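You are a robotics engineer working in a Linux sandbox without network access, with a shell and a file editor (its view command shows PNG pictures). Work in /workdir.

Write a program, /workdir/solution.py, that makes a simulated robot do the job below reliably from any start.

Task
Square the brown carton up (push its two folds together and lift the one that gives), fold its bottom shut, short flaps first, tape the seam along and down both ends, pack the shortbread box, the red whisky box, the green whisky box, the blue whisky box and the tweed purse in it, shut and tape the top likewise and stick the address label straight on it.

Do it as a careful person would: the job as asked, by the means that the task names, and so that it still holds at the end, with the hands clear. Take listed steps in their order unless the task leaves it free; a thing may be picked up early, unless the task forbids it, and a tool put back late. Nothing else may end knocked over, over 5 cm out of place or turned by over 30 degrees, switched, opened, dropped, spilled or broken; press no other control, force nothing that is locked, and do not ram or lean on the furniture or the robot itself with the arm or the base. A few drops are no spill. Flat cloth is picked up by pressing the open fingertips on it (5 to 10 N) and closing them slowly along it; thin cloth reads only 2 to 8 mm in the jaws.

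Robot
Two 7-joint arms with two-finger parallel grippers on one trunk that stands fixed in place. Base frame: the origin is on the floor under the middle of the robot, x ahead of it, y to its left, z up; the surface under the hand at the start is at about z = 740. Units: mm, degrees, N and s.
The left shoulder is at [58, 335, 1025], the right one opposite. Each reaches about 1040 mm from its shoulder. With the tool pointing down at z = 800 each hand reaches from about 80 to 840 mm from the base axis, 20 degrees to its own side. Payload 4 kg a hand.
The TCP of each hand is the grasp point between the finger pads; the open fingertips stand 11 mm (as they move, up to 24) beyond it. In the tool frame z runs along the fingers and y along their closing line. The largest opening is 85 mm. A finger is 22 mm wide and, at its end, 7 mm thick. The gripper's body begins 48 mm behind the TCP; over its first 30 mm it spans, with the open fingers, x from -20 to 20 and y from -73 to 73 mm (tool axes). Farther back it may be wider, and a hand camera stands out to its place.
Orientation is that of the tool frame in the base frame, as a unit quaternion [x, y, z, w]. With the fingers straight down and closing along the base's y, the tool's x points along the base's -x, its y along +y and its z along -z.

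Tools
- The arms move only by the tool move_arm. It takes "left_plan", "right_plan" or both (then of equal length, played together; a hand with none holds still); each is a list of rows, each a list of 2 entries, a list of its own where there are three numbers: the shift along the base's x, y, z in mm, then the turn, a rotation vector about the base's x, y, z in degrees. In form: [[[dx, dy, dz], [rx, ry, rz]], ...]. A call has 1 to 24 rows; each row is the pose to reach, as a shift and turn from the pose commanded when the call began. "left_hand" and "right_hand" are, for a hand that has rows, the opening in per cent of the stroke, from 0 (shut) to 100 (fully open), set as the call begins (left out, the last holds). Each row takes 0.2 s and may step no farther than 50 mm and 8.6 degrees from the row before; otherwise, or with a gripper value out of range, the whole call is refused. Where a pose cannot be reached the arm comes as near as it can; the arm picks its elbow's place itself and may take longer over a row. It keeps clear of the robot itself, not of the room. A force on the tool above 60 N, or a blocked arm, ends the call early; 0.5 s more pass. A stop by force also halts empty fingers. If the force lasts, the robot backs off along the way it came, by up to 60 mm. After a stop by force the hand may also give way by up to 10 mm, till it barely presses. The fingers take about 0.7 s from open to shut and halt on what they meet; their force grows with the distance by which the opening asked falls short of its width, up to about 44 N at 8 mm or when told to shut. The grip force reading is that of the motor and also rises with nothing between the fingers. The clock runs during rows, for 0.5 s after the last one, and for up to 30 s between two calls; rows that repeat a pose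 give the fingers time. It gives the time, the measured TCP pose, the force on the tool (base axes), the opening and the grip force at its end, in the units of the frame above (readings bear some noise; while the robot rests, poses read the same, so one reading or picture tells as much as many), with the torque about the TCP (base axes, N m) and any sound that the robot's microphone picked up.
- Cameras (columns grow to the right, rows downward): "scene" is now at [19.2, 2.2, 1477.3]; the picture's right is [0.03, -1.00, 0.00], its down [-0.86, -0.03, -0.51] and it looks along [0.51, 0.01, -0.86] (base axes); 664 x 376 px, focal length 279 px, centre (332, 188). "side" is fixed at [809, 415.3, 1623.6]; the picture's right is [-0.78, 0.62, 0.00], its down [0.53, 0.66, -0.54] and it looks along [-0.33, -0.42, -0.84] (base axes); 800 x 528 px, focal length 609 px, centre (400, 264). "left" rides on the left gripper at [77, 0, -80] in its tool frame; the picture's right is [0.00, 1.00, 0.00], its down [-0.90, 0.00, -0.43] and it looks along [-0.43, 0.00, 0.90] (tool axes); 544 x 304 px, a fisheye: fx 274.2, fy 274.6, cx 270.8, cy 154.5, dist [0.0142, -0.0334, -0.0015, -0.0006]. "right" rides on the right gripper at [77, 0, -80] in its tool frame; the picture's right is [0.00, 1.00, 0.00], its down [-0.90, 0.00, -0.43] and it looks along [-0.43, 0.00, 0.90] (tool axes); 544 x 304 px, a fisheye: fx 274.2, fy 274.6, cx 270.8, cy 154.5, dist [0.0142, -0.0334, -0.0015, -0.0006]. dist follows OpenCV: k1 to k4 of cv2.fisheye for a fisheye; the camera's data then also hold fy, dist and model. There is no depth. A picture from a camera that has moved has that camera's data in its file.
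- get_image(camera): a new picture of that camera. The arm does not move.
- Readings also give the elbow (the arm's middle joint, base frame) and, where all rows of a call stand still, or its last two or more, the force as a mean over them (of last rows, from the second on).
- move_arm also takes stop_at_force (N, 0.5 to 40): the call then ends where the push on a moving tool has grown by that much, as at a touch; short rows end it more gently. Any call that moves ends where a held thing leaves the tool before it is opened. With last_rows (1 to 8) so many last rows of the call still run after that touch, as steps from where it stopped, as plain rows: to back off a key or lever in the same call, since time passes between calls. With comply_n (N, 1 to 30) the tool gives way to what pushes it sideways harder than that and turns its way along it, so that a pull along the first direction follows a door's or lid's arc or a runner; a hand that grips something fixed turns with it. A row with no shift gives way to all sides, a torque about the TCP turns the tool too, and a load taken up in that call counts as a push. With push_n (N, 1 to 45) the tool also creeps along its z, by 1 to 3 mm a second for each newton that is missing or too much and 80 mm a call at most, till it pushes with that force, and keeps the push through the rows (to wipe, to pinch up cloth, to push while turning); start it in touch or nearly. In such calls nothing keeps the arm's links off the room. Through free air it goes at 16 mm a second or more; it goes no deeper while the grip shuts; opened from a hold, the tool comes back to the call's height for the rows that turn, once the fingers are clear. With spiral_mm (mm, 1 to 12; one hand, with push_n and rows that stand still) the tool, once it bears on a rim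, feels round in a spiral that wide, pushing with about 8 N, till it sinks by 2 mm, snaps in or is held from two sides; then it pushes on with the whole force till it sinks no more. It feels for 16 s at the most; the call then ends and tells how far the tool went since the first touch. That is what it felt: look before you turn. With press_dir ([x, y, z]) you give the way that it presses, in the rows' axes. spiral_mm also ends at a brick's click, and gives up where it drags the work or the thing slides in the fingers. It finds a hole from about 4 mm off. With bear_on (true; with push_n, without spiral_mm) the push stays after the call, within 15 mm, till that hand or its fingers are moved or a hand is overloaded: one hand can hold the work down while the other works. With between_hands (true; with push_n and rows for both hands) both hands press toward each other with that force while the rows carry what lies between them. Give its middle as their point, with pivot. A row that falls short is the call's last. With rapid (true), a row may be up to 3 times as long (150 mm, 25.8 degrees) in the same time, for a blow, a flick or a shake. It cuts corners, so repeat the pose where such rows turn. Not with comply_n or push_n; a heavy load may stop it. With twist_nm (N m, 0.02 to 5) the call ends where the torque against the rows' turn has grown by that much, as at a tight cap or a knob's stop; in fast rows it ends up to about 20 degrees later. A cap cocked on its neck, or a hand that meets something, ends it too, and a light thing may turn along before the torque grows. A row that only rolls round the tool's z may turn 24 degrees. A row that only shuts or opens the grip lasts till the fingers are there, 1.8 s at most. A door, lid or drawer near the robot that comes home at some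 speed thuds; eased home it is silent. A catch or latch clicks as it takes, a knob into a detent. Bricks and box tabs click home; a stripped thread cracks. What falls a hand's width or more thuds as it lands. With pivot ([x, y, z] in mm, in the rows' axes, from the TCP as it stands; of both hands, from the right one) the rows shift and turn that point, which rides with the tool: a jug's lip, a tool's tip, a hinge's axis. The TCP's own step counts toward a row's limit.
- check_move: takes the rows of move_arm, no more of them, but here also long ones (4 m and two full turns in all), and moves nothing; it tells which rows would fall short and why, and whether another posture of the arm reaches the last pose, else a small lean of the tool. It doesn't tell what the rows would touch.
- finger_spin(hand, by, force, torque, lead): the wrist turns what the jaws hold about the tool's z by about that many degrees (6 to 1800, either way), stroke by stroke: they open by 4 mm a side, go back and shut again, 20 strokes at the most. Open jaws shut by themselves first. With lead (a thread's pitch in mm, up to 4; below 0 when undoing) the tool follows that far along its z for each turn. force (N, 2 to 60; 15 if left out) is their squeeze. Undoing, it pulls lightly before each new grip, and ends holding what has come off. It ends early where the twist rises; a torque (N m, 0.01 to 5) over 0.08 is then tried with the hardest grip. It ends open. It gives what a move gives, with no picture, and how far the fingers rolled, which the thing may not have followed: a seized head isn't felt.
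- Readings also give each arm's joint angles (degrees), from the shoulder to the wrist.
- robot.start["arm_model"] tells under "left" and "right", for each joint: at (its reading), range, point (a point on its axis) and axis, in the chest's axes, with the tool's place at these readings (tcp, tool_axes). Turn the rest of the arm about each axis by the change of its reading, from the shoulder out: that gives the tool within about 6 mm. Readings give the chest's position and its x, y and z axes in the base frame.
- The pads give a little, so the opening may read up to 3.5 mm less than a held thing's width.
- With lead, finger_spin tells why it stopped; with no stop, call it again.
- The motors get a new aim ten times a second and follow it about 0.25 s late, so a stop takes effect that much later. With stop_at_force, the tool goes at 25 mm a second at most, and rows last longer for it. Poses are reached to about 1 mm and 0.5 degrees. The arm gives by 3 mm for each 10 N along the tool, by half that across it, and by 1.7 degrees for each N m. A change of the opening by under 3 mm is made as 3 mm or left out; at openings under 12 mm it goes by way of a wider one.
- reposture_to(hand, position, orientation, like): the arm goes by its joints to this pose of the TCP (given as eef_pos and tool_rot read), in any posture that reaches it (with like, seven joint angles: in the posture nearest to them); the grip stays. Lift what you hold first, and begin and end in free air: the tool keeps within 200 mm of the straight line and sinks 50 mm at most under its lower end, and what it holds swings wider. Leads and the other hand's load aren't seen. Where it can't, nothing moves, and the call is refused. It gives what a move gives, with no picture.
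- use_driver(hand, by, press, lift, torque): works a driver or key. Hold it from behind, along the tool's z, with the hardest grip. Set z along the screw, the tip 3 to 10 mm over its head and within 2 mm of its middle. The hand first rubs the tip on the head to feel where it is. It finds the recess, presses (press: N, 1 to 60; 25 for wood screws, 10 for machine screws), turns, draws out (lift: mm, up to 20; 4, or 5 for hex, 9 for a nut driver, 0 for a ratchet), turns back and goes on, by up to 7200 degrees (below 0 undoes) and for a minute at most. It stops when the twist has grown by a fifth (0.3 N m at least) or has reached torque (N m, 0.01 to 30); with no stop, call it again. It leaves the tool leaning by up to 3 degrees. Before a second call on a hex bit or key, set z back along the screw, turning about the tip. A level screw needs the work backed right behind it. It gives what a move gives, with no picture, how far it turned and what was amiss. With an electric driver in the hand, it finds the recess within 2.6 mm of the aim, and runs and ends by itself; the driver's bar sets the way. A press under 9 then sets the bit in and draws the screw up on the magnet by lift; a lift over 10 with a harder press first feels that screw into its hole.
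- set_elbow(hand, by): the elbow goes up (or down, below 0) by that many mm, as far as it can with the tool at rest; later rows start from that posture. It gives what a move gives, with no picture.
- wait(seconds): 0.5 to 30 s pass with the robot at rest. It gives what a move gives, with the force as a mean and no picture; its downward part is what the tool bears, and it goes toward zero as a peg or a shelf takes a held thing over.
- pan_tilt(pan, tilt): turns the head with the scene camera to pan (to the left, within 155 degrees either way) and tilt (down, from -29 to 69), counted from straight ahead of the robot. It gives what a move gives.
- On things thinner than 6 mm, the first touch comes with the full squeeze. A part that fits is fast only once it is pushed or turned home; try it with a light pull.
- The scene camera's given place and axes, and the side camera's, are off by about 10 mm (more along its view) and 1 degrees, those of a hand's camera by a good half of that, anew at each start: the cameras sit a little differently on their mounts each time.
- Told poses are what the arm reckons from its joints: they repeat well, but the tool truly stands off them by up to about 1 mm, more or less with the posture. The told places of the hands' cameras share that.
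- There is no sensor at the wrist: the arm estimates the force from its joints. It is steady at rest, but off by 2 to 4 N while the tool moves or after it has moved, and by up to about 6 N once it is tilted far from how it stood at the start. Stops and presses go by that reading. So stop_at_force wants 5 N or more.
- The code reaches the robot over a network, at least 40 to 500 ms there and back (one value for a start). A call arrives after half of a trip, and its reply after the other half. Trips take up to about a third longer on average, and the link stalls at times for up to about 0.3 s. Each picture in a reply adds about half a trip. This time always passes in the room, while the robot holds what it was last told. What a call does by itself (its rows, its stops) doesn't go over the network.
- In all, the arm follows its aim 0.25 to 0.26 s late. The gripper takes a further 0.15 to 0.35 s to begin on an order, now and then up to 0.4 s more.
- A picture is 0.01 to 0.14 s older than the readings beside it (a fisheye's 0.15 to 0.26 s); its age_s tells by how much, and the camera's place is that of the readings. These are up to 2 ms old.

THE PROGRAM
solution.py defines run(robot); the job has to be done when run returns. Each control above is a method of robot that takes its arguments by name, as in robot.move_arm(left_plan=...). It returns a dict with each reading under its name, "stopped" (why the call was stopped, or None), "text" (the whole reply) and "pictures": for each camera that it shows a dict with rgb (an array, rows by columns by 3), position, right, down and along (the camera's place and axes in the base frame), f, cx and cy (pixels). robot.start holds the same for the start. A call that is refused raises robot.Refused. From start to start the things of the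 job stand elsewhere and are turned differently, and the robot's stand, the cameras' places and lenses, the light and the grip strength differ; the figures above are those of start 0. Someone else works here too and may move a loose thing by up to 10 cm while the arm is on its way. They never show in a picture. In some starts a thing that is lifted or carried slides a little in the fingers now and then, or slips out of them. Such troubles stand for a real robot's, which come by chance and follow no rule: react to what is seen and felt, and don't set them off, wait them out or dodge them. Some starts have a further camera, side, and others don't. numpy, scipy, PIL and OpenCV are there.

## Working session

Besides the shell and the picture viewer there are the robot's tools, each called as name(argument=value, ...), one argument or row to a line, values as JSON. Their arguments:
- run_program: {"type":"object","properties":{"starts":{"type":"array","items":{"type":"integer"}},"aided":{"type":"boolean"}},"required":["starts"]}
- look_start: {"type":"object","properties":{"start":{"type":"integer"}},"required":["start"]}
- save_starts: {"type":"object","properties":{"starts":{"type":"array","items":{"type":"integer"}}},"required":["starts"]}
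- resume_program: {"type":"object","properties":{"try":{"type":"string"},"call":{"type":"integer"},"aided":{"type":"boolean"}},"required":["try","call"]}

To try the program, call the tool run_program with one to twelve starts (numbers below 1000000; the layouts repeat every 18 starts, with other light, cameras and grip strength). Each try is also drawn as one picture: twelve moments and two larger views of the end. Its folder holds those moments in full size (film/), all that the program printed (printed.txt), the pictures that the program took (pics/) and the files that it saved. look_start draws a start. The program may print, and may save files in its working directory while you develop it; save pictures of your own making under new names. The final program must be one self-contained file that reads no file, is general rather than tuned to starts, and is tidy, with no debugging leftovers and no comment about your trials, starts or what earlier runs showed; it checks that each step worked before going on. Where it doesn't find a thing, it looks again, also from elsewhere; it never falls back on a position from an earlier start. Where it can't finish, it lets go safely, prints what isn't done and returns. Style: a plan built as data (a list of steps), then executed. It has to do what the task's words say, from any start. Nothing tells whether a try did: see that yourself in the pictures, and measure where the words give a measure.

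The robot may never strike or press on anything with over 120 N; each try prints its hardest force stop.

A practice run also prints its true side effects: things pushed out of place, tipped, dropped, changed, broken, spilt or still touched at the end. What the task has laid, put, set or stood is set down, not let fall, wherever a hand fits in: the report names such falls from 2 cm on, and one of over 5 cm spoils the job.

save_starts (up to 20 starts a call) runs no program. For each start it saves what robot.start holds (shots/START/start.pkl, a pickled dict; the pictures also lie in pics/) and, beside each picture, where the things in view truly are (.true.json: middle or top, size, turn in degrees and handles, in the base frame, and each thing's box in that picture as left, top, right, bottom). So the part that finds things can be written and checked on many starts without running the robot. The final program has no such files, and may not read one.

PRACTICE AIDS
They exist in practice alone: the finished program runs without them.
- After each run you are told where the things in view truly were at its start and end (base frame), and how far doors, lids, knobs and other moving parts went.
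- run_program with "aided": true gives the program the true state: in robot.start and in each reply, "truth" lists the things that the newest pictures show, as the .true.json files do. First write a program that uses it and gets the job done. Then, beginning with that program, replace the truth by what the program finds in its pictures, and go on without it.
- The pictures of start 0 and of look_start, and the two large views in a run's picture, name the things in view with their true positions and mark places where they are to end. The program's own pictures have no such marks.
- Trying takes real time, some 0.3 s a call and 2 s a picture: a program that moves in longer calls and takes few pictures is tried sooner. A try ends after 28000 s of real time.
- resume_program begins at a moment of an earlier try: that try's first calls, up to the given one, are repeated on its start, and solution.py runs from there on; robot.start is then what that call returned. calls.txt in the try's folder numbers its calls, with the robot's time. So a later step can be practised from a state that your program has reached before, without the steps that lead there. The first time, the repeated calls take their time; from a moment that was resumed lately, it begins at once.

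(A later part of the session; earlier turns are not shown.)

```bash
cd /workdir && sed -n 1,340p src/c_job.py
```

```text
# ---------------------------------------------------------------- the job

def touching(point, rot, towards, width=0):
    """The tool's pose with the fingertip edge that leads in a direction at this point."""
    lead = 11 * np.clip(30 * rot[:, 0] @ towards, -1, 1)
    return tip_pose(point - rot[:, 0] * lead, rot, width)


def raised(frame, by):
    return shifted(frame, Z * by)


class Job(Senses):

    def fixed_blocks(self):
        leaflets = block(self.room @ pose((492, 0, 0), turn(Y, 20)), (0, -1200, 0), (300, 1200, 288))
        return [block(self.room, low, high) for low, high in FURNITURE] + [leaflets]

    def label_blocks(self):
        return [block(self.label, (-57, -38, -5), (57, 38, 0)), block(self.label, (-35, -50, -75), (85, 50, -62)),
                block(self.label, (-28, -23, -75), (57, 23, 0))]

    def loose_blocks(self):
        blocks = [block(place, -vec(*GOODS[name]) / 2, vec(*GOODS[name]) / 2) for name, place in self.things.items()]
        if self.label is not None:
            blocks += self.label_blocks()
        if self.gun is not None and self.in_hand is None:
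            blocks += gun_blocks(self.gun)
        return blocks

    def carton_blocks(self):
        if self.carton is None:
            return []
        low, high = self.extent()
        spread = Y * FLAP * sin(max(0, -self.flaps[1][1]))
        return [block(self.carton, low, high), block(self.carton, HALF * (-1, -1, 1) - spread, high + spread)]

    def obstacles(self):
        return self.fixed_blocks() + self.loose_blocks() + self.carton_blocks()

    def extent(self):
        heights = [CARD + FLAP * cos(np.clip(min(angles), 0, 90)) - CARD * (min(angles) <= 0) for angles in self.flaps]
        return -HALF - Z * heights[0], HALF + Z * heights[1]

    def upper_flaps(self):
        """The angles of the short and the long flaps at the end that is up."""
        return self.flaps[int(self.carton[2, 2] > 0)]

    def awkwardness(self, paths, avoid=()):
        """The cost of paths for the arms, with that of coming near things or each other, or at first near avoid."""
        balls = np.vstack([HAND_BALLS[2:], (0, 0, -HAND, 60)])
        centres = [np.array([at(p, balls[:, :3]) for p in path]) for path in paths.values()]
        gap = min((distance_to(self.fixed_blocks() + self.loose_blocks(), c) - balls[:, 3]).min() for c in centres)
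        gap = min(gap, (distance_to(avoid, centres[0][:2]) - balls[:, 3]).min())
        if len(centres) == 2:
            apart = norm(centres[0][:, :, None] - centres[1][:, None]) - balls[:, 3] - balls[:, 3:]
            gap = min(gap, apart.min() - 10)
        return sum(self.rate(h, path)[1][0] for h, path in paths.items()) + 0.5 * max(0, 10 - gap) ** 2

    def easiest(self, paths_of, *choices, avoid=()):
        """The combination of choices whose paths suit the arms best."""
        return min(product(*choices), key=lambda c: self.awkwardness(paths_of(*c), avoid))

    def both(self, path_of, **options):
        return self.move(**{h: path_of(h) for h in HANDS}, **options)

    def squeeze(self, left, right, force):
        self.move(left, right, step=50, degrees=8.5, push_n=force, between_hands=True)

    # ------------------------------------------------------------ squaring up

    def flat_room(self, flat):
        """How much room the flat carton and a finger at each fold have at this place."""
        blocks = self.loose_blocks()
        rim = [(s, t, 10) for s in np.linspace(-110, 260, 13) for t in np.linspace(-125, 125, 9)]
        folds = at(flat, [(-135, 0, 10), (285, 0, 10)])
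        return min(distance_to(blocks, folds).min() - 16, distance_to(blocks, at(flat, rim)).min() + 10,
                   at(inv(self.room), folds)[:, 0].min() - 90, 600 - folds[:, 0].max(),
                   20 - abs(wrap(yaw_of(flat) + 90)))

    def slide_way(self, start, goal):
        """Poses for the middle of the flat carton that swerve round the loose things."""
        rim = [(s, t, 0) for s in np.linspace(-185, 185, 13) for t in np.linspace(-125, 125, 9)]

        def way(swerve):
            return [shifted(between(start, goal, f), swerve * min(1, 4 * f, 4 - 4 * f)) for f in np.linspace(0, 1, 25)]

        def cost(swerve):
            points = np.array([at(p, rim) for p in way(swerve)])
            gaps = np.minimum(distance_to(self.loose_blocks(), points), 490 - at(inv(self.room), points)[..., 0])
            return (np.maximum(0, 15 - gaps.min(1)) ** 2).sum() + norm(swerve)

        return way(min(vec(*product(range(-100, 101, 20), range(-100, 101, 20), [0])), key=cost))

    def lay_flat(self):
        """Slides the flat carton under two fingertips till its folds lie left and right, and free."""
        goal = max((self.room @ flat_pose(*p, 0) for p in product(range(140, 221, 20), range(0, 91, 10), (-98, -90, -82))),
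                   key=self.flat_room)
        centre = pose((SHORT / 2, 0, 10))
        for _ in range(7):
            if self.flat_room(self.flat) >= min(0, self.flat_room(goal) - 8):
                return
            start, angle = self.flat @ centre, wrap(yaw_of(goal) - yaw_of(self.flat))
            pieces = int(abs(angle) // 50 + 1)
            frames = [p @ inv(start) for p in self.slide_way(start, goal @ centre)[:24 // pieces + 1]]
            rot = turn(Z, -angle / pieces / 2) @ axes(-Z, -X)
            rows = {h: [f @ tip_pose(start[:3, 3] + rot[:, 1] * SIDE[h] * 100, rot) for f in frames] for h in HANDS}
            self.grip(left=0, right=0)
            self.travel_both({h: [raised(rows[h][0], 100), *rows[h][::4]] for h in HANDS})
            self.find_flat(within=20)
            self.both(lambda h: raised(rows[h][0], 4), step=20)
            self.both(lambda h: [rows[h][0]] * 5 + rows[h], step=12, push_n=8, press_dir=[0, 0, -1])
            self.both(lambda h: raised(self.aim[h], 150), step=25)
            self.flat = frames[-1] @ self.flat
            self.find_flat()
        raise Trouble("the flat carton does not slide")

    def square_up(self):
        self.find_flat()
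        self.lay_flat()
        a, b = self.flat[:3, 0], self.flat[:3, 1]
        middle = self.flat[:3, 3].copy()

        def stop(s, lean, height=0.8):
            return touching(middle + a * s + Z * (height + 22 * sin(lean)), turn(b, -lean) @ axes(-Z, -a), a, 10)

        def lifter(s, height, lean=0):
            return touching(middle + a * s + Z * height, turn(b, lean) @ axes(-Z, a), -a, 10)

        def arc(angle):
            return lifter(LONG / 2 + SHORT * cos(angle) + CARD * sin(angle), SHORT * sin(angle) - 5)

        def catch(angle, sink=0, back=0):
            z, y = -cos(60) * a - sin(60) * Z, -sin(60) * a + cos(60) * Z
            corner = middle + a * (LONG / 2 + (SHORT - sink) * cos(angle)) + Z * (CARD + (SHORT - sink) * sin(angle))
            corner += CARD * (Z + a * np.tan(np.radians(90 - max(angle, 80) / 2)))
            tips = corner - 20 * (a / np.tan(np.radians(max(angle, 60))) + Z) + 20 * y
            return pose(tips - z * 22 + (a + Z) * 0.7 * back, axes(z, b))

        self.grip(left=34, right=34)
        self.travel("left", stop(-117, 6, 90), stop(-117, 6), push=a)
        self.travel("right", lifter(266, 90, -4), lifter(266, 1, -4), push=a)
        self.find_flat(within=5)
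        self.move(stop(-117, 6, 10), lifter(266, 10, -4))
        self.move([stop(-117, 6), stop(-106, 6)], [lifter(266, 1, -4), lifter(256, 1, -4)], step=5)
        for force, rise, inward, n in ((42, 12, 0, 8), (22, 35, 6, 8), (6, 6, 2, 4)):
            rows = [shifted(self.aim["right"], (Z * rise - a * inward) * (i + 1) / n) for i in range(n)]
            self.squeeze([self.aim["left"]] * n, rows, force)
        middle += a * ((at(self.tool("left"), (-11, 0, 23.5)) - middle) @ a + 111)
        angles = range(30, 86, 5)
        self.move([stop(-111 - 2 * sin(t), np.clip(t - 40, 6, 30)) for t in angles], [arc(t) for t in angles],
                  step=20, hold=12)
        self.move(right=[arc(t) for t in range(80, 19, -10)] + [lifter(265, 80)], step=25)
        self.move([stop(-122, 30), stop(-114, 30)], [lifter(265, 140), lifter(265, 200)], right_width=40, step=20)
        self.travel("right", catch(28, 0, 70), catch(90), catch(131))
        self.look("half open")
        self.move(right=[catch(28, 0, 25), catch(28)], step=12)
        self.move(right=[catch(t, 2 * np.clip((t - 60) / 30, 0, 1)) for t in range(30, 97, 6)], step=20)
        self.move(right=catch(96, 2), hold=5, push_n=20, press_dir=[0, 0, -1], bear_on=True)
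        sink = catch(96)[2, 3] - self.tool("right")[2, 3] + 5
        self.move(left=stop(-124, 30), step=4)
        self.move(left=[stop(-140, 30, 45), stop(-250, 30, 200)])
        self.aim["right"] = raised(self.tool("right"), -5)
        self.move(right=[catch(t, sink * np.clip((126 - t) / 20, 0, 1)) for t in range(102, 133, 6)], step=20)
        self.wait(8)
        self.move(right=[catch(t, sink * np.clip((126 - t) / 20, 0, 0.6)) for t in range(126, 89, -6)], step=20)
        self.move(right=catch(90, 0, 70), step=15)
        self.carton = pose(middle + Z * HALF[1], axes(b, a))

    # ------------------------------------------------------------ carrying the carton between both hands

    def resting(self, frame, lift=0):
        """The carton's pose at the height at which it stands on the table."""
        low, high = self.extent()
        down = frame[2, :3]
        out = frame.copy()
        out[2, 3] = TABLE + lift - np.minimum(down * low, down * high).sum()
        return out

    def carry(self, spot, roll, swivel, leans, phases, rise):
        """Rolls and swivels the carton on to a spot, held by the walls that face left and right."""
        start = self.carton
        k = np.argmax(np.abs((turn(Z, swivel / 2) @ start[:3, :3])[1, :2]))
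        across = start[:3, k] * np.sign(start[1, k])
        frames = [self.resting(pose(start[:3, 3] + f * (spot - start[:3, 3]),
                                    turn(Z, swivel * f) @ turn(across, roll * f) @ start[:3, :3]), 10)
                  for f in np.linspace(0, 1, 16)]
        end = self.resting(frames[-1])

        def held(h, slant, frame, gap=0):
            out, down = SIDE[h] * across, turn(across, slant[1] * (np.sign(roll) or SIDE[h])) @ -Z
            rot = axes(-out * cos(slant[0]) + down * sin(slant[0]), -down)
            point = start[:3, 3] + turn(across, -roll) @ Z * rise + out * (HALF[k] + gap)
            return frame @ inv(start) @ touching(point, rot, -out, 85)

        def way(h, *slant):
            return [raised(held(h, slant, start, 40), 40), held(h, slant, start, 40),
                    *[held(h, slant, f) for f in frames[::3]],
                    held(h, slant, end, 25), raised(held(h, slant, end, 40), 40)]

        slants = {h: self.easiest(lambda *slant: {h: way(h, *slant)}, leans, phases) for h in HANDS}
        path = {h: way(h, *slants[h]) for h in HANDS}
        self.grip(left=85, right=85)
        self.travel_both(path)
        self.find_carton(within=12)
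        self.both(lambda h: path[h][1])
        self.both(lambda h: held(h, slants[h], start), step=10)
        self.squeeze([self.aim["left"]] * 5, [self.aim["right"]] * 5, 15)
        gap = {h: (self.tool(h) - held(h, slants[h], start))[:3, 3] @ across * SIDE[h] for h in HANDS}
        self.squeeze(*[[held(h, slants[h], f, gap[h]) for f in frames] for h in HANDS], 15)
        self.squeeze(*[[raised(self.aim[h], -d) for d in (3, 6, 8, 10, 11)] for h in HANDS], 12)
        self.both(lambda h: held(h, slants[h], end, gap[h] + 25), step=8)
        self.both(lambda h: path[h][-1])
        self.carton = end @ inv(start) @ shifted(start, across * (gap["left"] - gap["right"]) / 2)

    def work_spot(self):
        """A spot in easy reach of both hands, away from the loose things."""
        spots = at(self.room, list(product(range(140, 231, 10), range(-70, 101, 10), [20])))
        merit = np.minimum(distance_to(self.loose_blocks(), spots), 205) - 0.15 * np.abs(spots[:, 1])
        return spots[np.argmax(merit - 0.3 * np.maximum(0, np.abs(spots[:, 0] - 470) - 20))]

    def roll_over(self, angle, leans, phases, rise=0):
        self.find_carton()
        across = self.carton[:3, np.argmax(np.abs(self.carton[1, :2]))]
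        self.carry(self.work_spot(), angle, np.degrees(np.arctan(across[0] / across[1])), leans, phases, rise)

    def place_for_tape(self, leans, rise):
        """Swivels the carton to the place where the gun has the most room."""
        self.find_carton()
        height = self.top()[2, 3] - TABLE
        corners = np.concatenate([at(inv(into), half * vec(*product((-1, 0, 1), (-1, 0, 1), [0])))
                                  for into, half in self.loose_blocks()])

        def room(place):
            top = self.room @ flat_pose(*place, height)
            crowding = max(0, 20 - distance_to([block(top, (-113, -78, -300), (113, 78, 0))], corners).min())
            elbow_room = (norm(at(top, (-85, 0, 0))[:2] - SHOULDER["left"][:2]) - 265) / 2
            return min(25, elbow_room, self.taping_room(top)) - crowding / 2 - abs(top[1, 3]) / 30 - abs(place[2]) / 15

        places = sorted(product((135, 175), (-30, 30, 90, 150), (-18, -3, 12)), key=room)[-3:]
        place = max(((max(135, d + i), y + j, yaw + k) for d, y, yaw in places
                     for i, j, k in product((-20, 0, 20), (-25, 0, 25), (-8, 0, 8))), key=room)
        print("place", place, round(room(place)))
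        self.swivel_to(self.room @ flat_pose(*place), leans, rise)

    def place_for_label(self):
        self.find_carton()
        self.swivel_to(flat_pose(*at(self.room, (np.clip(500 - self.room[0, 3], 160, 250), 200, 0))[:2], -45), (50, 65), 10)

    def swivel_to(self, goal, leans, rise):
        while True:
            angle = wrap(yaw_of(goal) - yaw_of(self.carton), 180)
            self.carry(goal[:3, 3], 0, angle / (abs(angle) // 62 + 1), leans, (-15, 0, 15), rise)
            if abs(angle) < 62:
                return
            self.find_carton()

    # ------------------------------------------------------------ flaps

    def top(self):
        """The middle of the upper face as it is with the flaps shut; x runs along the seam."""
        return flat_pose(*self.carton[:2, 3], wrap(yaw_of(self.carton), 180), self.carton[2, 3] + HALF[2] + CARD)

    def flap_path(self, h, long, out, lean, sway, angles, lever=52):
        """Poses that take shut fingers to a flap (2), push it through angles (13) and leave it (6).

        A flap stands upright at 0 degrees and is shut at 90."""
        top, face = self.top(), np.sign(angles[-1])
        hinge = top[:3, 3] + out * (SHORT if long else LONG) / 2 - Z * (CARD if long else 6.5)
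        side = np.cross(Z, out)
        side *= np.sign(side @ (SHOULDER[h] - hinge))
        rot = axes(-out * sin(lean) - side * sin(sway) - Z * cos(lean), out)

        def on_flap(angle):
            along, normal = Z * cos(angle) - out * sin(angle), face * (out * cos(angle) + Z * sin(angle))
            bulk = 11 * abs(rot[:, 0] @ normal) + 7 * abs(rot[:, 1] @ normal)
            return tip_pose(hinge + along * lever + normal * (CARD * (face > 0) + bulk), rot)

        ready = shifted(on_flap(0), face * out * (20 + FLAP * abs(sin(angles[0]))))
        back = [on_flap(t) for t in np.linspace(angles[-1], angles[-1] - face * 65, 5)]
        return [raised(ready, 97 - lever), ready, *[on_flap(t) for t in np.linspace(0, angles[-1], 13)],
                *back, raised(back[-1], top[2, 3] + 125 - back[-1][2, 3])]

    def bend(self, long, angles, hold):
        """Pushes a pair of flaps through these angles, one with each hand."""
        self.find_carton()
        top = self.top()

        def paths(sign, lean_left, lean_right, sway):
            return {h: self.flap_path(h, long, top[:3, int(long)] * sign * SIDE[h], lean, sway, angles)
                    for h, lean in zip(HANDS, (lean_left, lean_right))}

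        sideways = top[1, int(long)]
        if abs(sideways) > 0.7:
            rows = paths(*self.easiest(paths, [np.sign(sideways)], (20, 30), (20, 30), (0, 12)))
        else:
            rows = paths(*self.easiest(paths, (1, -1), (0, 12, 24), (0, 12, 24), (0, 12)))
        self.grip(left=0, right=0)
        self.travel_both(rows)
        self.find_carton(within=8)
        self.both(lambda h: rows[h][1:15], step=15)
        if angles[-1] > 100:
            self.both(lambda h: self.aim[h], hold=8, push_n=13, press_dir=[0, 0, -1])
        self.wait(hold)
        self.both(lambda h: rows[h][15:], step=20)

    def best_flap_path(self, h, long, out, angles, aside=(0, 0, 0)):
        def paths(slant):
            return {h: [shifted(p, aside) for p in self.flap_path(h, long, out, *slant, angles, 55)]}

        return paths(*self.easiest(paths, ((24, 0), (24, 12), (30, 0), (30, 12), (18, 22))))[h]

    def shut_top(self):
        """The goods keep the short flaps from being creased hard, so a hand holds them till a long one does."""
        self.find_carton()
        top = self.top()
        b = top[:3, 1]
        rot = axes(-Z * cos(8) - b * sin(8), b)

        def span(a, angle, back=0):
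            pad = a * (LONG / 2 - 63 * sin(angle) + CARD * cos(angle)) + Z * (63 * cos(angle) - 4)
            return touching(top[:3, 3] + pad + a * (back - 42.5) + b * 25, rot, -Z, 85)

        def shorts(a):
            return ([raised(span(a, 0, 20), 40), span(a, 0, 20), *[span(a, t) for t in np.linspace(0, 95, 13)]],
                    self.best_flap_path("right", False, -a, (0, 99), -20 * b))

        left, short = min(shorts(top[:3, 0]), shorts(-top[:3, 0]),
                          key=lambda pair: self.awkwardness({h: path[:15] for h, path in zip(HANDS, pair)}))
        first = self.best_flap_path("right", True, -b, (-30, 90))
        second = self.best_flap_path("left", True, b, (-30, 92))
        self.grip(left=85, right=0)
        self.travel_both({"left": left, "right": short})
        self.find_carton(within=8)
        self.move(left[1:], short[1:15], step=15)
        self.move(right=short[15:], step=20)
        self.travel("right", *first)
        self.move(right=first[1:11], step=15)
```

```bash
cd /workdir && sed -n 340,660p src/c_job.py
```

```text
        self.move(right=first[1:11], step=15)
        self.move(left=raised(left[-1], 130), step=20)
        self.move(right=first[11:15], step=15)
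        self.grip(left=0)
        self.move(right=self.aim["right"], hold=5, push_n=15, press_dir=[0, 0, -1], bear_on=True)
        self.travel("left", *second)
        self.move(left=second[1:15], step=15)
        self.move(left=self.aim["left"], hold=5, push_n=13, press_dir=[0, 0, -1])
        self.wait(8)
        self.move(second[15:], first[15:], step=20)
        self.upper_flaps()[:] = 75, 53

    def fold_short(self):
        self.bend(False, (0, 132), 20)
        self.upper_flaps()[0] = 88

    def fold_long(self):
        self.bend(True, (0, 91), 8)
        self.upper_flaps()[1] = 53

    # ------------------------------------------------------------ taping

    def taping_room(self, top):
        """How much room the right arm and the gun have, at the least, while taping a carton at this place."""
        path = [over_seam(top, *p) @ GUN_GRIP for p in TAPE_WAY]
        q = postures("right", path[0], 12)
        if not len(q):
            return -1e3
        track, miss = follow("right", q, subdivide([path], 70, 15)[0])
        centres, radii = arm_balls("right", track, [gun_balls(GUN_GRIP)[2:]])
        shoulder = block(pose(SHOULDER["left"]), (-60, -90, -290), (120, 150, 100))
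        gap = (distance_to(OWN_BODY + self.fixed_blocks() + [shoulder], centres) - radii).min((0, 2))
        return (np.minimum(gap, 2 * joint_margin(track).min(0)) - 5 * np.maximum(0, miss - 3)).max()

    def take_gun(self):
        self.find_gun()
        taping = self.rate("right", [over_seam(self.top(), *p) @ GUN_GRIP for p in TAPE_WAY])[0]
        self.grip(right=42)
        self.travel("right", raised(self.gun @ GUN_GRIP, 90), self.gun @ GUN_GRIP, then=taping[:1])
        self.find_gun(within=25)
        if norm((self.gun - between(self.gun_home, self.gun_moved, 0.5))[:3, 3]) > 25:
            self.gun_moved = self.gun
        grasp = self.gun @ GUN_GRIP
        self.move(right=[raised(grasp, 60), grasp], step=20)
        self.grip(right=0)
        self.in_hand = GUN_GRIP
        self.load["right"] = [gun_balls(self.in_hand)]
        self.move(right=self.gun_lift(self.gun), step=15)
        self.find_held_gun()

    def gun_lift(self, gun):
        """The hand's way up from a place of the gun, whose head may lie under the label's edge."""
        def free(back):
            head = at(gun, (0, 10, 45)) - self.room[:3, 0] * back
            return self.label is None or distance_to(self.label_blocks(), head) > 45

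        back = -self.room[:3, 0] * next(filter(free, range(10, 120, 10)), 120)
        return [shifted(gun @ GUN_GRIP, by) for by in (8 * Z, back + 10 * Z, back + (0, 20, 100))]

    def return_gun(self):
        """Lays the gun down, between its first place and the one to which someone may have moved it."""
        self.gun = between(self.gun_home, self.gun_moved, 0.5)
        way = [p @ inv(GUN_GRIP) @ self.in_hand for p in self.gun_lift(self.gun)[::-1]]
        self.travel("right", *way)
        self.move(right=way[1:], step=15)
        self.move(right=raised(self.gun @ self.in_hand, -1), step=4)
        self.load["right"], self.in_hand = [], None
        self.grip(right=42)
        self.move(right=raised(self.aim["right"], 100), step=25)

    def gun_pose(self, *place):
        return over_seam(self.top(), *place) @ self.in_hand

    def roller(self):
        return (inv(self.top()) @ self.tool("right") @ inv(self.in_hand))[[0, 2], 3]

    def holding_path(self, lean, side):
        """The left hand's poses to straddle the seam's near end (3), change to the left flap (4) and leave (1)."""
        straddle = touching(vec(-85, 0, 0), axes(vec(sin(lean), 0, -cos(lean)), -X), -Z, 70)
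        hold = touching(vec(0, 55, 0), axes(vec(0, -sin(35), -cos(35)), turn(Z, side) @ -X), -Z)
        return [self.top() @ shifted(p, by) for p, by in (
            (straddle, 80 * Z), (straddle, 40 * Z), (straddle, Z), (straddle, 25 * Z), (straddle, (0, 90, 25)),
            (hold, (0, 20, 25)), (hold, 8 * Z), (hold, (0, 30, 70)))]

    def hold_seam(self):
        lane = [b for p in TAPE_WAY[-3:] for b in gun_blocks(over_seam(self.top(), *p))]
        self.holding = min(product((15, 25, 6), (0, -30)),
                           key=lambda c: self.rate("left", self.holding_path(*c), lane=lane)[1][0])
        self.grip(left=70)
        self.travel("left", *self.holding_path(*self.holding), lane=lane)
        self.find_carton(within=15)
        self.move(left=self.holding_path(*self.holding)[1:3], step=10)
        self.move(left=self.aim["left"], hold=5, push_n=18, press_dir=[0, 0, -1], bear_on=True)

    def tape_path(self):
        return [self.gun_pose(*p) for p in TAPE_WAY]

    def tape_ready(self):
        self.find_carton()
        self.travel("right", self.gun_pose(30, 90, 85, 100), then=self.rate("right", self.tape_path())[0][:1])
        self.travel("right", *self.tape_path())
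        self.hold_seam()
        self.upper_flaps()[:] = 90, 90
        self.find_held_gun()

    def roll(self, *places, **options):
        """Takes the roller slowly through places (along, height, pitch)."""
        self.move(right=[self.gun_pose(*p) for p in places], step=5, degrees=3, **options)

    def press_wall(self, along, height, pitch):
        """Brings the roller against an end wall, till it pushes well or begins to pry the fingers apart."""
        outward = np.sign(along)
        self.roll((along + 13 * outward, height, pitch), (along + 7 * outward, height, pitch), hold=2)
        self.aim["right"] = self.tool("right")
        free, width = self.force("right"), self.width("right")
        for along in along - outward * vec(3, 6, 9, 12):
            self.roll((along, height, pitch), hold=2)
            push = outward * (self.force("right") - free) @ self.top()[:3, 0]
            print("wall", round(along, 1), round(push, 1), round(self.width("right") - width, 1), self.roller())
            if push > 5.5 or self.width("right") > width + 0.7:
                break
        return along

    def tape(self):
        self.find_carton()
        self.move(right=[self.gun_pose(150, -15, 58, 30), self.gun_pose(142, -38, 56)], step=30)
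        along = self.press_wall(125, -38, 56)
        self.roll((along, -6, 56), (124, 13, 56), (117, 21, 64), (102, 20, 86), (102, 16, 86), hold=2)
        press = dict(push_n=float(np.clip(13 + self.force("right")[2], 6, 15)), press_dir=[0, 0, -1])
        self.roll((102, 16, 86), hold=7, **press)
        self.roll((-5, self.roller()[1], 86), hold=2, **press)
        self.hold_flap()
        self.roll((-102, self.roller()[1], 96), hold=2, **press)
        height = self.roller()[1] - 12
        self.roll((-112, height + 14, 104), (-130, height + 12, 112), (-133, height + 8, 128))
        along = self.press_wall(-125, height - 9, 143)
        self.roll((along + 1, height - 44, 143))
        print(self.roller(), self.force("right"), self.width("right"))
        for pitch in (128, 122, 116):
            self.roll((along + 2, height - 44, pitch), hold=2)
            if "snap" in self.state["text"]:
                break
        self.move(right=self.tape_path()[-2:], step=12)
        self.move(left=self.holding_path(*self.holding)[7], step=20)
        self.upper_flaps()[:] = 90, 90

    def hold_flap(self):
        path = self.holding_path(*self.holding)
        self.move(left=path[3], step=15)
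        self.move(left=path[4:7], left_width=0)
        self.move(left=raised(path[6], -5), hold=6, push_n=18, press_dir=[0, 0, -1], bear_on=True)

    # ------------------------------------------------------------ packing

    def spread(self):
        self.bend(True, (0, -60), 4)
        self.upper_flaps()[1] = -33

    def pack(self, name, lower_at, shove_to, floor):
        """Lowers a thing into the carton, crosswise, and moves it along, which shoves its neighbour aside."""
        length, width, height = GOODS[name]
        self.find_carton()
        self.find_thing(name)

        def paths(hand, pick_side, put_side, slant):
            lean, place = turn(Y, slant[0]), self.things[name]
            grasp = place @ tip_pose(Z * (height / 2 - 19 + width / 2 * abs(sin(slant[1]))),
                                     turn(X, slant[1]) @ axes(-Z, pick_side * X) @ lean, width)
            put = self.top() @ tip_pose(vec(lower_at, 0, floor + height - 126 + width / 2 * abs(sin(slant[1]))),
                                        axes(-Z, put_side * Y) @ lean, width)
            nearer = np.clip(max(place[0, 3] - 670, place[0, 3] - self.room[0, 3] - 380), 0, 80)
            return {hand: [shifted(grasp, (-nearer / 4, 0, 80)), grasp, shifted(grasp, (-nearer, 0, 200)),
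                           raised(put, 200 - floor), put]}

        walls, hands = self.carton_blocks(), HANDS[:1 if self.things[name][1, 3] > 100 else 2]
        for slants in ([(0, 0)], [(12, 0), (0, 9), (0, -9)], [(20, 0), (14, 12), (14, -12), (0, 17), (0, -17)]):
            choice = self.easiest(paths, hands, (1, -1), (1, -1), slants, avoid=walls)
            if self.awkwardness(paths(*choice), walls) < 150:
                break
        h = choice[0]
        self.park(HANDS[h == "left"])
        self.grip(**{h: width + 22})
        self.travel(h, *paths(*choice)[h])
        self.find_thing(name, within=25)
        _, grasp, lifted, above, put = paths(*choice)[h]
        self.move(**{h: [raised(grasp, 45), grasp]}, step=20)
        self.grip(**{h: width - 4})
        self.load[h] = [vec((35, 0, 20, 30), (-35, 0, 20, 30))]
        self.move(**{h: [raised(grasp, 45), lifted, above]}, step=30)
        self.find_carton()
        top, (above, put) = self.top(), paths(*choice)[h][3:]
        self.move(**{h: [above, raised(put, 25)]}, step=30)
        shove = top[:3, 0] * (shove_to - lower_at)
        if shove.any():
            self.move(**{h: [raised(put, 5), shifted(raised(put, 5), shove)]}, step=8)
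        self.move(**{h: shifted(raised(put, -6), shove)}, step=3, stop_at_force=6, may_stop=True)
        self.load[h] = []
        self.grip(**{h: width + 8})
        self.move(**{h: raised(self.aim[h], 200 - floor)}, step=30)
        del self.things[name]

    # ------------------------------------------------------------ the label

    def take_label(self):
        self.find_label()

        def paths(yaw, side):
            grasp = self.label @ label_grip(yaw, side)
            return {"right": [raised(grasp @ pose((0, 0, -50)), 70), grasp @ pose((0, 0, -45)), grasp]}

        choice = self.easiest(paths, (-60, -45, -30, -20), (1, -1))
        self.grip(right=24)
        self.travel("right", *paths(*choice)["right"])
        self.find_label(within=20)
        _, ready, grasp = paths(*choice)["right"]
        self.move(right=ready, step=15)
        self.move(right=grasp, step=8)
        self.grip(right=0)
        self.label_grip = label_grip(*choice)
        self.move(right=[raised(grasp, 20), raised(grasp, 80)], step=6)

    def stick_label(self):
        self.find_carton()

        def target(yaw):
            return self.top() @ pose(rot=turn(Z, yaw)) @ pose((0, 35, 0))

        def paths(yaw):
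            return {"right": [target(yaw) @ pose((along - 42, 0, height), turn(Y, dip)) @ pose(42 * X) @ self.label_grip
                              for along, height, dip in ((14, 115, 0), (14, 58, 8), (7, 27, 22))]}

        def pads(along, height, side):
            label = target(yaw)
            rot = axes(-label[:3, 0] * sin(15) - Z * cos(15), side * label[:3, 0])
            return touching(at(label, (along, -2, height)), rot, -Z, 36)

        yaw, = self.easiest(paths, (0, 180))
        side, = self.easiest(lambda s: {"left": [pads(130, 90, s), pads(40, 0, s), pads(-50, 0, s)]}, (1, -1))
        press = dict(push_n=12, press_dir=[0, 0, -1])
        self.load["right"] = [vec((0, 0, 60, 60))]
        self.grip(left=36)
        self.travel("left", pads(130, 90, side), pads(40, 0, side), pads(-50, 0, side))
        self.travel("right", *paths(yaw)["right"])
        self.load["right"] = []
        self.find_carton(within=30)
        _, low, laid = paths(yaw)["right"]
        self.move(right=low, step=15)
        self.move(right=laid, step=4)
        self.move(left=[pads(44, 40, side), pads(44, 6, side)], step=20)
        self.move(left=pads(44, 2, side), hold=6, bear_on=True, **press)
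        self.grip(right=14)
        self.move(right=laid @ pose((0, 0, -60)), step=6)
        self.move(right=raised(laid @ pose((0, 0, -90)), 60))
        for along in (25, 8, -10, -28, -47):
            self.move(left=[raised(self.aim["left"], 12), pads(along, 10, side), pads(along, 2, side)], step=10)
            self.move(left=self.aim["left"], hold=8, **press)
        self.move(left=shifted(self.aim["left"], target(yaw)[:3, 0] * 104), step=5, **press)
        self.move(left=raised(self.aim["left"], 100), step=20)


def label_grip(yaw, side):
    """The hand's pose on the label's near left corner; the label's x runs along it, away from the robot."""
    ahead = turn(Z, yaw) @ vec(cos(6), 0, -sin(6))
    return tip_pose(vec(-42, 16, -1), axes(ahead, side * np.cross(Z, ahead)))


def gun_blocks(gun):
    return [block(gun, (-295, 24, -29), (-160, 45, 20)), block(gun, (-60, -12, -29), (12, 50, 29)),
            block(gun, (-158, 35, -29), (-50, 85, 29)), block(gun, (-135, 8, -29), (-75, 112, 29))]


def gun_balls(grip):
    balls = vec((0, 4, 0, 30), (-50, 30, 0, 36), (-104, 60, 0, 58), (-235, 34, 0, 18), (-283, 34, 0, 18))
    return np.c_[at(inv(grip), balls[:, :3]), balls[:, 3]]


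def over_seam(top, along, height, pitch, aside=0):
    """The gun's pose with its roller at this place over the seam, along which it runs towards the robot."""
    return pose(at(top, (along, -aside, height)), axes(-top[:3, 1], -top[:3, 0] * cos(pitch) - Z * sin(pitch)))


GUN_GRIP = pose((-179.5, 34.5, -1), axes(vec(-sin(20), 0, -cos(20)), -X))
TAPE_WAY = [(150, 10, 60, 100), (142, -38, 56), (125, 14, 56), (102, 14, 86), (-5, 12, 86),
            (-108, 12, 100), (-135, -9, 143), (-125, -46, 143), (-145, -40, 125), (-140, 40, 110)]


PLAN = [
    ("survey", Job.survey),
    ("square", Job.square_up),
    ("bottomup", Job.roll_over, 90, (20, 27, 35, 45), (-45, -30, -15, -5)),
    ("short1", Job.fold_short),
    ("lengthwise", Job.place_for_tape, (65, 80), 20),
    ("long1", Job.fold_long),
    ("gun1", Job.take_gun),
    ("ready1", Job.tape_ready),
    ("tape1", Job.tape),
    ("back1", Job.return_gun),
    ("check1", Job.check_tape),
    ("onside", Job.roll_over, -90, (20, 27, 35), (-75, -60, -45)),
    ("upright", Job.roll_over, -90, (20, 27, 35, 42), (-85, -75, -60), 8),
    ("spread", Job.spread),
    ("pack1", Job.pack, "shortbread box", -35, -35, 6.5),
    ("pack2", Job.pack, "red whisky box", 32, -16, 3),
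    ("pack3", Job.pack, "green whisky box", 39, 39, 6.5),
    ("pack4", Job.pack, "blue whisky box", -38, -38, 42),
    ("pack5", Job.pack, "tweed purse", 30, 30, 42),
    ("shut2", Job.shut_top),
    ("place2", Job.place_for_tape, (50, 65), 10),
    ("gun2", Job.take_gun),
    ("ready2", Job.tape_ready),
    ("tape2", Job.tape),
    ("back2", Job.return_gun),
    ("check2", Job.check_tape),
    ("place3", Job.place_for_label),
    ("label", Job.take_label),
    ("stick", Job.stick_label),
    ("check3", Job.check_label),
]
```

```bash
cd /workdir && cat src/b_truth.py src/dev.py mk.py lg.sh droop.py pre.py
```

```text
import json, pickle
MOCK = False


class Senses(Arms):
    def __init__(self, robot):
        super().__init__(robot)
        self.flaps = [[0, 0], [0, 0]]
        self.carton = self.gun = self.label = self.in_hand = None
        self.things = {}

    def look(self, tag, cams=("scene", "left", "right")):
        pics, truth = {}, []
        for c in cams:
            r = self.robot.get_image(camera=c)
            pics[c] = dict(r["pictures"][c]); truth += r.get("truth", [])
            pics[c]["rgb"] = cv2.imencode(".png", pics[c]["rgb"])[1]
        self.state["truth"] = truth
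        MOCK or pickle.dump(dict(tag=tag, pics=pics, truth=truth, state={k: v for k, v in self.state.items() if k != "pictures"},
                         job={k: v for k, v in self.__dict__.items() if k not in SKIP}), open(f"look_{self.robot.n:04d}.pkl", "wb"))

    def true(self, name):
        return [] if MOCK else [t for t in self.state.get("truth", []) if t["name"] == name]

    def survey(self):
        lays = json.load(open('/workdir/layouts.json'))
        c = [t for t in self.robot.start["truth"] if t["name"] == "whisky box"][0]
        lay = min(lays.values(), key=lambda l: min([norm(vec(*t['centre']) - c['centre']) for t in l['truth'] if t['name'] == c['name']]))
        self.room = np.array(lay['room'])
        get = lambda n: [t for t in lay['truth'] if t['name'] == n]
        c = (get("brown carton") + [dict(centre=[506, 77], yaw=-111)])[0]
        self.flat = flat_pose(*c["centre"][:2], c["yaw"])
        g = get("red tape gun")
        g = flat_pose(*g[0]["centre"][:2], g[0]["yaw"]) if g else self.room @ pose((225, -290, 0))
        self.gun = g @ pose((142, -51, 29))
        l = get("address label")[0]
        self.label = flat_pose(*l["centre"][:2], l["yaw"] + 90, 815)
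        w = sorted(get("whisky box"), key=lambda t: t.get("colour", 0))
        self.things = {n: flat_pose(*t["centre"][:2], t["yaw"], t["centre"][2]) for n, t in zip(GOODS, get("shortbread box") + w + get("tweed purse"))}
        self.robot.pan_tilt(pan=0, tilt=58)
        self.look("start", ["scene"])
        for h in HANDS: self.park(h)
        for pan in (25, -25, 0):
            self.robot.pan_tilt(pan=pan, tilt=58)
            self.look("survey", ["scene"])
        self.find_gun(); self.find_flat(); self.gun_home = self.gun_moved = self.gun
        middle = at(self.flat, (75, 0, 0))
        for h in HANDS:
            for yaw, height in ((0, 320), (90, 200), (180, 280)):
                ahead = turn(Z, yaw * SIDE[h]) @ X
                self.travel(h, viewpoint(middle + (Z - 0.4 * ahead) * height, middle, -ahead))
                self.look("calib", [h])
            self.park(h)

    def moved(self, old, new, within, what):
        d = norm(old[:3, 3] - new[:3, 3]) + abs(wrap(difference(old, new)[1][2], 180))
        if d > 7: print(what, 'off', ints((new - old)[:2, 3]), round(wrap(difference(old, new)[1][2], 180)), end='; ')
        if d > within: raise Trouble(f"the {what} has moved")

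    def find_flat(self, within=1e9):
        self.look("flat")
        for c in self.true("brown carton")[:1]:
            old, self.flat = self.flat, flat_pose(*c["centre"][:2], c["yaw"])
            self.moved(old, self.flat, within, "flat")

    def find_gun(self, within=1e9):
        self.look("gun")
        for c in self.true("red tape gun")[:1]:
            old, self.gun = self.gun, flat_pose(*c["centre"][:2], c["yaw"]) @ pose((142, -51, 29))
            self.moved(old, self.gun, within, "gun")

    def find_carton(self, within=1e9):
        self.look("carton")
        c = self.true("brown carton")
        if not c:
            MOCK or print('no carton truth', end='; ')
            return
        c = c[0]
        old = self.carton
        new = pose(old[:3, 3], turn(Z, wrap(c["yaw"] - yaw_of(old), 180)) @ old[:3, :3]) if abs(old[2, 0]) < 0.5 else old.copy()
        n = new[:3, 1] * np.sign(new[:3, 1] @ (old[:3, 3] - c["centre"]))
        new[:2, 3] = (c["centre"] + n * 76.5)[:2]
        self.carton = new
        self.moved(old, new, within, "carton")

    def find_thing(self, name, within=1e9):
        self.look(name)
        old = self.things[name]
        c = [c for c in self.true(name if "whisky" not in name else "whisky box")
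             if not any(norm(p[:3, 3] - c["centre"]) < norm(old[:3, 3] - c["centre"]) for n, p in self.things.items() if "whisky" in n and "whisky" in name)]
        c = [t for t in c if norm(old[:3, 3] - t["centre"]) < 130]
        if c:
            t = min(c, key=lambda c: norm(old[:3, 3] - c["centre"]))
            self.things[name] = flat_pose(*t["centre"][:2], t["yaw"], old[2, 3])
            self.moved(old, self.things[name], within, name)

    def find_held_gun(self):
        self.look("held gun")
        g = self.true("red tape gun")
        if not g: return
        tool = self.tool("right")
        def err(p):
            f = tool @ inv(pose((p[1], 0, p[2])) @ self.in_hand @ pose(rot=turn(Y, p[0])))
            return np.r_[at(f, (-142, 51, 0)) - g[0]["centre"], 5 * (np.degrees(np.arccos(f[2, 2])) - g[0]["tilt"])]
        r = optimize.least_squares(err, [0., 0, 0]); p = r.x
        print("held gun", p)
        self.in_hand = pose((p[1], 0, p[2])) @ self.in_hand @ pose(rot=turn(Y, p[0]))
        self.load["right"] = [gun_balls(self.in_hand)]

    def find_label(self, within=1e9):
        self.look("label")
        for l in self.true("address label")[:1]:
            old, self.label = self.label, flat_pose(*l["centre"][:2], l["yaw"] + 90, 815)
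            self.moved(old, self.label, within, "label")

    def check_tape(self):
        self.look("taped")

    def check_label(self):
        self.look("labelled")
        for h in HANDS: self.park(h)
        self.look("labelled")


import json, pickle, os, traceback
np.set_printoptions(precision=1, suppress=True, linewidth=170)
import builtins
say = builtins.print
def print(*a, **k): builtins.print(*a, **{**k, 'flush': True}, file=sys.stdout if MOCK else OUT)
import sys
OUT = open('out.txt', 'w')
CFG = json.load(open('/workdir/dev.json'))


class Counting:
    def __init__(s, robot, n): s.r, s.n, s.start, s.Refused = robot, n, robot.start, robot.Refused
    def __getattr__(s, k):
        def call(**kw):
            r = getattr(s.r, k)(**kw)
            s.n += 1
            return r
        return call


def tr(reply):
    out = []
    for t in reply.get('truth', []):
        n = t['name']
        if CFG.get('goods') and n[:3] in ('sho', 'whi', 'twe') and t['centre'][2] > 700 and 'conn' not in n: out.append(f"{n[0]}{t['centre']}y{t['yaw']:.0f}t{t['tilt']}")
        if CFG.get('label') and 'label' in n: out.append(f"{n[:3]}{t['centre']}y{t['yaw']:.0f}t{t['tilt']}s{t['size']}")
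        if CFG.get('label'): continue
        if not (n.startswith('brown carton') or 'tape' in n): continue
        n = n.replace('brown carton', 'C').replace(' flap', '').replace('bottom', 'b').replace('top', 't')
        if 'now' in t:
            if n[-1] in CFG.get('flaps', 'b') or 'wall' in n: out.append(f"{n[2].upper()}{n[-1] if 'wall' not in n else 'w'}{t['now']:.0f}")
        elif n == 'C': out.append(f"C{t['centre']}y{t['yaw']:.0f}t{t['tilt']}")
        elif n == 'C inside': pass
        elif 'gun' in n: out.append(f"G{t['centre']}y{t['yaw']:.0f}t{t['tilt']}") if CFG.get('gun') else None
        else: out.append(str(t))
    return ' '.join(sorted(out)).replace('.0', '').replace(', ', ',')


def ints(v): return ','.join(str(int(round(x))) for x in v)


def report(s):
    l = s.state
    ex = [t.split('; the commanded')[0] for t in l['text'].split('\n') if t and not t.startswith(('time', 'left_', 'right_', 'chest', 'head', 'stops so')) and 'joints allow' not in t]
    line = f"{s.robot.n} " + ' '.join(f"{h[0]}{ints(l[h + '_eef_pos'])} F{ints(l[h + '_ft_force'])} w{l[h + '_grip_width']:.0f}" for h in HANDS) + ' ' + tr(l)
    LOG.write(line + ' ' + str(ex or '') + ' q ' + ints(s.joints('left')) + ' ' + ints(s.joints('right')) + '\n'); LOG.flush()
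    if ex and CFG.get('loud', 1): print(s.robot.n, [e[:110] for e in ex])


def snap(s, *cams):
    for c in cams:
        try: s.robot.get_image(camera=c)
        except s.robot.Refused: pass


Arms.report = report
Arms.snap = snap
_rate = Arms.rate
def rate(s, hand, path, **kw):
    q, c = _rate(s, hand, path, **kw)
    QUIET or LOG.write(f'  rate {hand} {c[0]:.0f}\n')
    return q, c
Arms.rate = rate
_route = Arms.route
def route(s, hand, goal):
    r = _route(s, hand, goal)
    if r is None:
        for q in (s.joints(hand), goal):
            c, rad = arm_balls(hand, q, s.load[hand]); D = np.array([distance_to([b], c) - rad for b in OWN_BODY + s.obstacles()])
            LOG.write(f'  NOROUTE {hand} q {ints(q)} gap {s.clearance(hand, q):.0f} static {D.min():.0f} at {np.unravel_index(D.argmin(), D.shape)}\n'.replace('np.int64', ''))
    return r
Arms.route = route
_easiest = Job.easiest
def easiest(s, paths_of, *choices, avoid=()):
    global QUIET
    QUIET = True
    r = sorted((round(s.awkwardness(paths_of(*c), avoid)), c) for c in product(*choices))
    QUIET = False
    LOG.write('  easiest ' + ' '.join(f"{a}:{[round(v) if isinstance(v, (float, np.floating)) else v for v in c]}".replace(' ', '') for a, c in r[:9]) + '\n')
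    return r[0][1]
Job.easiest = easiest
QUIET = False
SKIP = ('robot', 'state', 'obstacles', 'random')


def run(robot):
    global LOG
    LOG = open('log.txt', 'w', buffering=1)
    job = Job(Counting(robot, CFG.get('call', 0)))
    names = [p[0] for p in PLAN]
    first = 0
    if CFG.get('state'):
        job.__dict__.update(pickle.load(open(CFG['state'], 'rb')))
        first = (names + ['END']).index(CFG['from'])
    if CFG.get('pre'): exec(open(CFG['pre']).read(), {**globals(), 'job': job})
    for name, f, *args in PLAN[first:]:
        pickle.dump({k: v for k, v in job.__dict__.items() if k not in SKIP}, open(f'st_{name}.pkl', 'wb'))
        print(f'== {name} from call {job.robot.n} t={job.state["time"]:.1f}'); LOG.write(f'== {name} {job.robot.n}\n')
        if name == CFG.get('stop'): break
        try:
            for _ in range(3):
                try: f(job, *args); break
                except Trouble as e:
                    if 'has moved' not in str(e): raise
                    print(e, end='; ')
        except Trouble as e:
            say(name, 'TROUBLE', e, [f.lineno for f in traceback.extract_tb(e.__traceback__)]); job.snap('side', 'scene'); break
        if CFG.get('snap'): job.snap(*CFG['snap'])
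    else:
        pickle.dump({k: v for k, v in job.__dict__.items() if k not in SKIP}, open('st_END.pkl', 'wb'))
        print(f'== END call {job.robot.n} t={job.state["time"]:.1f}'); LOG.write(f'== END {job.robot.n}\n')
    if CFG.get('post'): exec(open(CFG['post']).read(), {**globals(), 'job': job})
# mk.py [run:step[>from]] [stop=name] [k=json...]: builds solution.py for development
import sys,json,glob,re,os
cfg={'snap':['side']}
open('/workdir/solution.py','w').write('def run(robot): print("BUILD FAILED")\n')
for a in sys.argv[1:]:
    if '=' in a:
        k,v=a.split('=',1)
        try: cfg[k]=json.loads(v)
        except Exception: cfg[k]=v
    else:
        run,step=a.split(':'); step,_,frm=step.partition('>'); run,_,st=run.partition('.'); d=glob.glob(f'/workdir/runs/{int(run):03d}_start{st or "*"}')[0]
        cfg['state']=f'{d}/st_{step}.pkl'; cfg['from']=frm or step
        cfg['call']=int(re.search(rf'== {step} (?:from )?call (\d+)',''.join(open(p).read() for p in (d+'/printed.txt',d+'/out.txt') if os.path.exists(p))).group(1))
        m=re.search(rf'== {step} (?:from )?call \d+ t=([\d.]+)',''.join(open(p).read() for p in (d+'/printed.txt',d+'/out.txt') if os.path.exists(p)))
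        if m:
            C=[l.split() for l in open(d+'/calls.txt') if l[0].isdigit()]
            cfg['call']=int(min(C,key=lambda c:(abs(float(c[1])-float(m.group(1))),abs(int(c[0])-cfg['call'])))[0])
        print('resume',os.path.basename(d),cfg['call'])
json.dump(cfg,open('/workdir/dev.json','w'))
src=['a_core','b_truth' if cfg.get('truth',1) else 'b_vision','c_job','dev']
open('/workdir/solution.py','w').write(''.join(open(f'/workdir/src/{f}.py').read() for f in src))
compile(open('/workdir/solution.py').read(),'solution.py','exec')
#!/bin/bash
# lg.sh run[.start] from_call to_call [width] [goods]
r=${1%.*}; s='*'; [[ $1 == *.* ]] && s=${1#*.}
if [ -z "$5" ]; then f='s/ [swt]\[[^ ]*//g; s/ [BFLR][bt]-?[0-9]+//g; s/ [BR]w[0-9]+//g'; elif [ $5 = g ]; then f='s/ G\[[^ ]*//g; s/ [BFLR][btw]-?[0-9]+//g'; else f='s/ [swtG]\[[^ ]*//g'; fi
awk -v a=$2 -v b=$3 '$1>=a && $1<=b && $1 ~ /^[0-9]+$/' runs/$(printf %03d $r)_start$s/log.txt | sed -E "s/ q .*//; $f" | cut -c1-${4:-170}
# droop.py rundir : gun angle in the hand at each logged move
import sys,re,os
d=os.path.abspath(sys.argv[1]); os.chdir('/tmp')
G={}; exec(open('/workdir/solution.py').read(),G); globals().update(G); print=say
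out=[]
for l in open(d+'/log.txt'):
    m=re.search(r'^(\d+) .* r(\S+) F\S+ w(2\d|3\d) .*G\[(\S+)\]y(\S+?)t(\S+) .* q \S+ (\S+)',l)
    if not m or int(m[3])>32: continue
    T=tool_at('right',vec(*map(float,m[7].split(',')))); T[:3,3]=vec(*map(float,m[2].split(',')))
    def err(p):
        g=T@inv(pose((p[1],34.5,p[2]),axes(vec(-sin(p[0]),0,-cos(p[0])),-X)))
        return np.r_[at(g,(-142,51,0))-vec(*map(float,m[4].split(','))),2*(np.degrees(np.arccos(g[2,2]))-float(m[6])),2*wrap(yaw_of(g)-float(m[5]))*norm(g[:2,0])]
    r=optimize.least_squares(err,[10,-180,0]); out.append(f"{m[1]}:{ints(r.x)}")
print(' '.join(out))
job.aim={h:job.tool(h) for h in HANDS}
job.gun_home=job.gun_moved=job.gun
job.move(right=raised(job.aim['right'],90))
```

```bash
cd /workdir
python droop.py runs/058_start24; ./lg.sh 58 194 215 200; ls runs/ | tail -15; for r in 056 057; do python droop.py runs/${r}_start24; done; cat runs/057_start24/out.txt | head -40
```

```text
184:20,-185,-1 185:20,-185,-1 192:-36,-203,-7 193:-35,-202,-6 194:-35,-202,-7 195:-36,-202,-7 196:-35,-202,-5 197:-7,-197,-1 198:-6,-197,0 199:-6,-197,1 200:-6,-197,1 201:-6,-197,1 202:-6,-197,1 203:-6,-197,1 210:-6,-197,1 211:-6,-197,0 212:-6,-197,1 213:-6,-198,0 214:-6,-197,0 215:-7,-196,1 216:-7,-203,0 217:-6,-203,-1 218:-6,-202,1 219:-6,-203,0 220:-6,-202,1 227:-7,-202,0 228:-6,-202,-1
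194 l431,81,1042 F0,0,-1 w0 r667,70,1294 F1,8,-6 w22 C[428,97,866]y-170t90 G[694,88,1240]y62t126 Lw89 
195 l431,81,1042 F0,0,-1 w0 r640,43,1238 F2,6,-4 w22 C[428,97,866]y-170t90 G[663,74,1188]y78t133 Lw89 
196 l431,81,1042 F0,0,-1 w0 r603,7,1209 F2,5,-4 w22 C[428,97,866]y-170t90 G[620,46,1163]y90t137 Lw89 
197 l431,81,1042 F-1,0,0 w0 r537,-61,1191 F4,4,-6 w22 C[428,97,866]y-170t90 G[545,-36,1140]y111t116 Lw89 
198 l431,81,1042 F-1,-1,0 w0 r677,-124,1027 F2,6,-5 w22 C[425,108,866]y-164t90 G[704,-125,976]y9t93 Lw89 
199 l431,81,1042 F-1,0,0 w0 r712,-81,1049 F2,7,-6 w22 C[425,108,866]y-164t90 G[721,-69,993]y121t102 Lw89 
200 l431,81,1042 F-1,-1,0 w0 r727,-28,1072 F0,4,-7 w22 C[425,108,866]y-164t90 G[713,-6,1021]y146t112 Lw89 
201 l431,81,1042 F-1,0,-1 w70 r727,-28,1072 F0,4,-7 w22 C[425,108,866]y-164t90 G[713,-6,1021]y146t112 Lw89 
202 l604,-92,1182 F-2,-3,0 w70 r727,-28,1072 F3,7,-6 w22 C[425,108,866]y-164t90 G[713,-6,1021]y146t112 Lw89 
203 l366,8,1016 F0,-1,-2 w70 r727,-28,1072 F2,6,-6 w22 C[425,108,866]y-164t90 G[713,-6,1021]y146t112 
210 l366,8,1016 F1,0,-2 w70 r643,-69,1012 F4,4,-6 w22 C[395,90,866]y179t90 G[630,-55,958]y158t103 Lw89 
211 l366,8,1016 F1,0,-2 w70 r520,-52,1182 F3,6,-6 w22 C[391,81,866]y172t90 G[533,-46,1126]y126t95 Lw89 
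212 l367,8,1016 F0,0,-2 w70 r536,-44,1186 F1,5,-7 w22 C[391,81,866]y172t90 G[546,-27,1132]y118t104 Lw89 
213 l367,8,1016 F0,-1,-2 w70 r551,-38,1191 F1,3,-6 w22 C[391,81,866]y172t90 G[556,-11,1140]y116t116 Lw89 
214 l367,8,1016 F0,-1,-2 w70 r690,-240,991 F2,5,-5 w22 C[391,81,866]y172t90 G[681,-248,935]y-176t79 Lw89 
215 l367,9,1016 F0,-1,-2 w70 r698,-145,1024 F3,5,-5 w22 C[391,81,866]y172t90 G[697,-144,967]y169t90 Lw89 
053_start4
054_start10
054_start3
054_start4
055_start19
055_start22
055_start24
055_start25
055_start26
055_start29
055_start3
055_start32
056_start24
057_start24
058_start24
171:37,-197,4 172:7,-207,9 174:38,-196,5 178:37,-198,0 179:8,-207,5 181:37,-198,1 185:37,-198,6 186:5,-209,11 188:37,-199,7 192:38,-197,16 193:11,-206,20 195:38,-197,17 199:37,-192,7 200:14,-199,12 202:39,-191,8 206:37,-196,3 207:8,-205,7 209:37,-196,4 213:21,-187,-2 214:16,-189,-1 216:17,-188,-1 220:20,-185,-3 221:20,-186,-2 223:19,-186,-2 227:1,-192,-5 228:1,-193,-3 230:0,-191,-4 234:-1,-177,5 235:2,-177,7 237:-1,-177,4 241:44,-193,12 242:23,-198,17 244:45,-192,13 248:44,-193,11
171:26,-191,-2 172:11,-196,2 175:27,-190,-1 179:27,-187,3 180:12,-192,6 183:27,-187,3 187:19,-185,-2 188:18,-185,-2 191:19,-186,-1 195:20,-184,3 196:17,-183,4 199:18,-183,2 203:21,-185,-2 204:19,-186,-2 207:20,-186,-1 211:14,-186,-2 212:13,-187,-3 215:13,-189,-5 219:14,-187,-3 220:14,-187,-3 223:13,-187,-4 227:10,-189,-3 228:8,-189,-3 231:9,-189,-2 235:9,-189,-3 236:12,-189,1 239:10,-189,-2 243:9,-189,-3 244:0,-191,5 247:10,-188,5 251:10,-183,0 252:28,-181,26 255:10,-182,2 259:0,-178,-1 260:6,-180,5 263:-1,-178,-1 267:1,-177,-1 268:3,-177,1 271:-1,-179,-1 275:1,-179,-1 276:16,-180,21 279:-1,-180,1
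== gun1 from call 281 t=677.3
```

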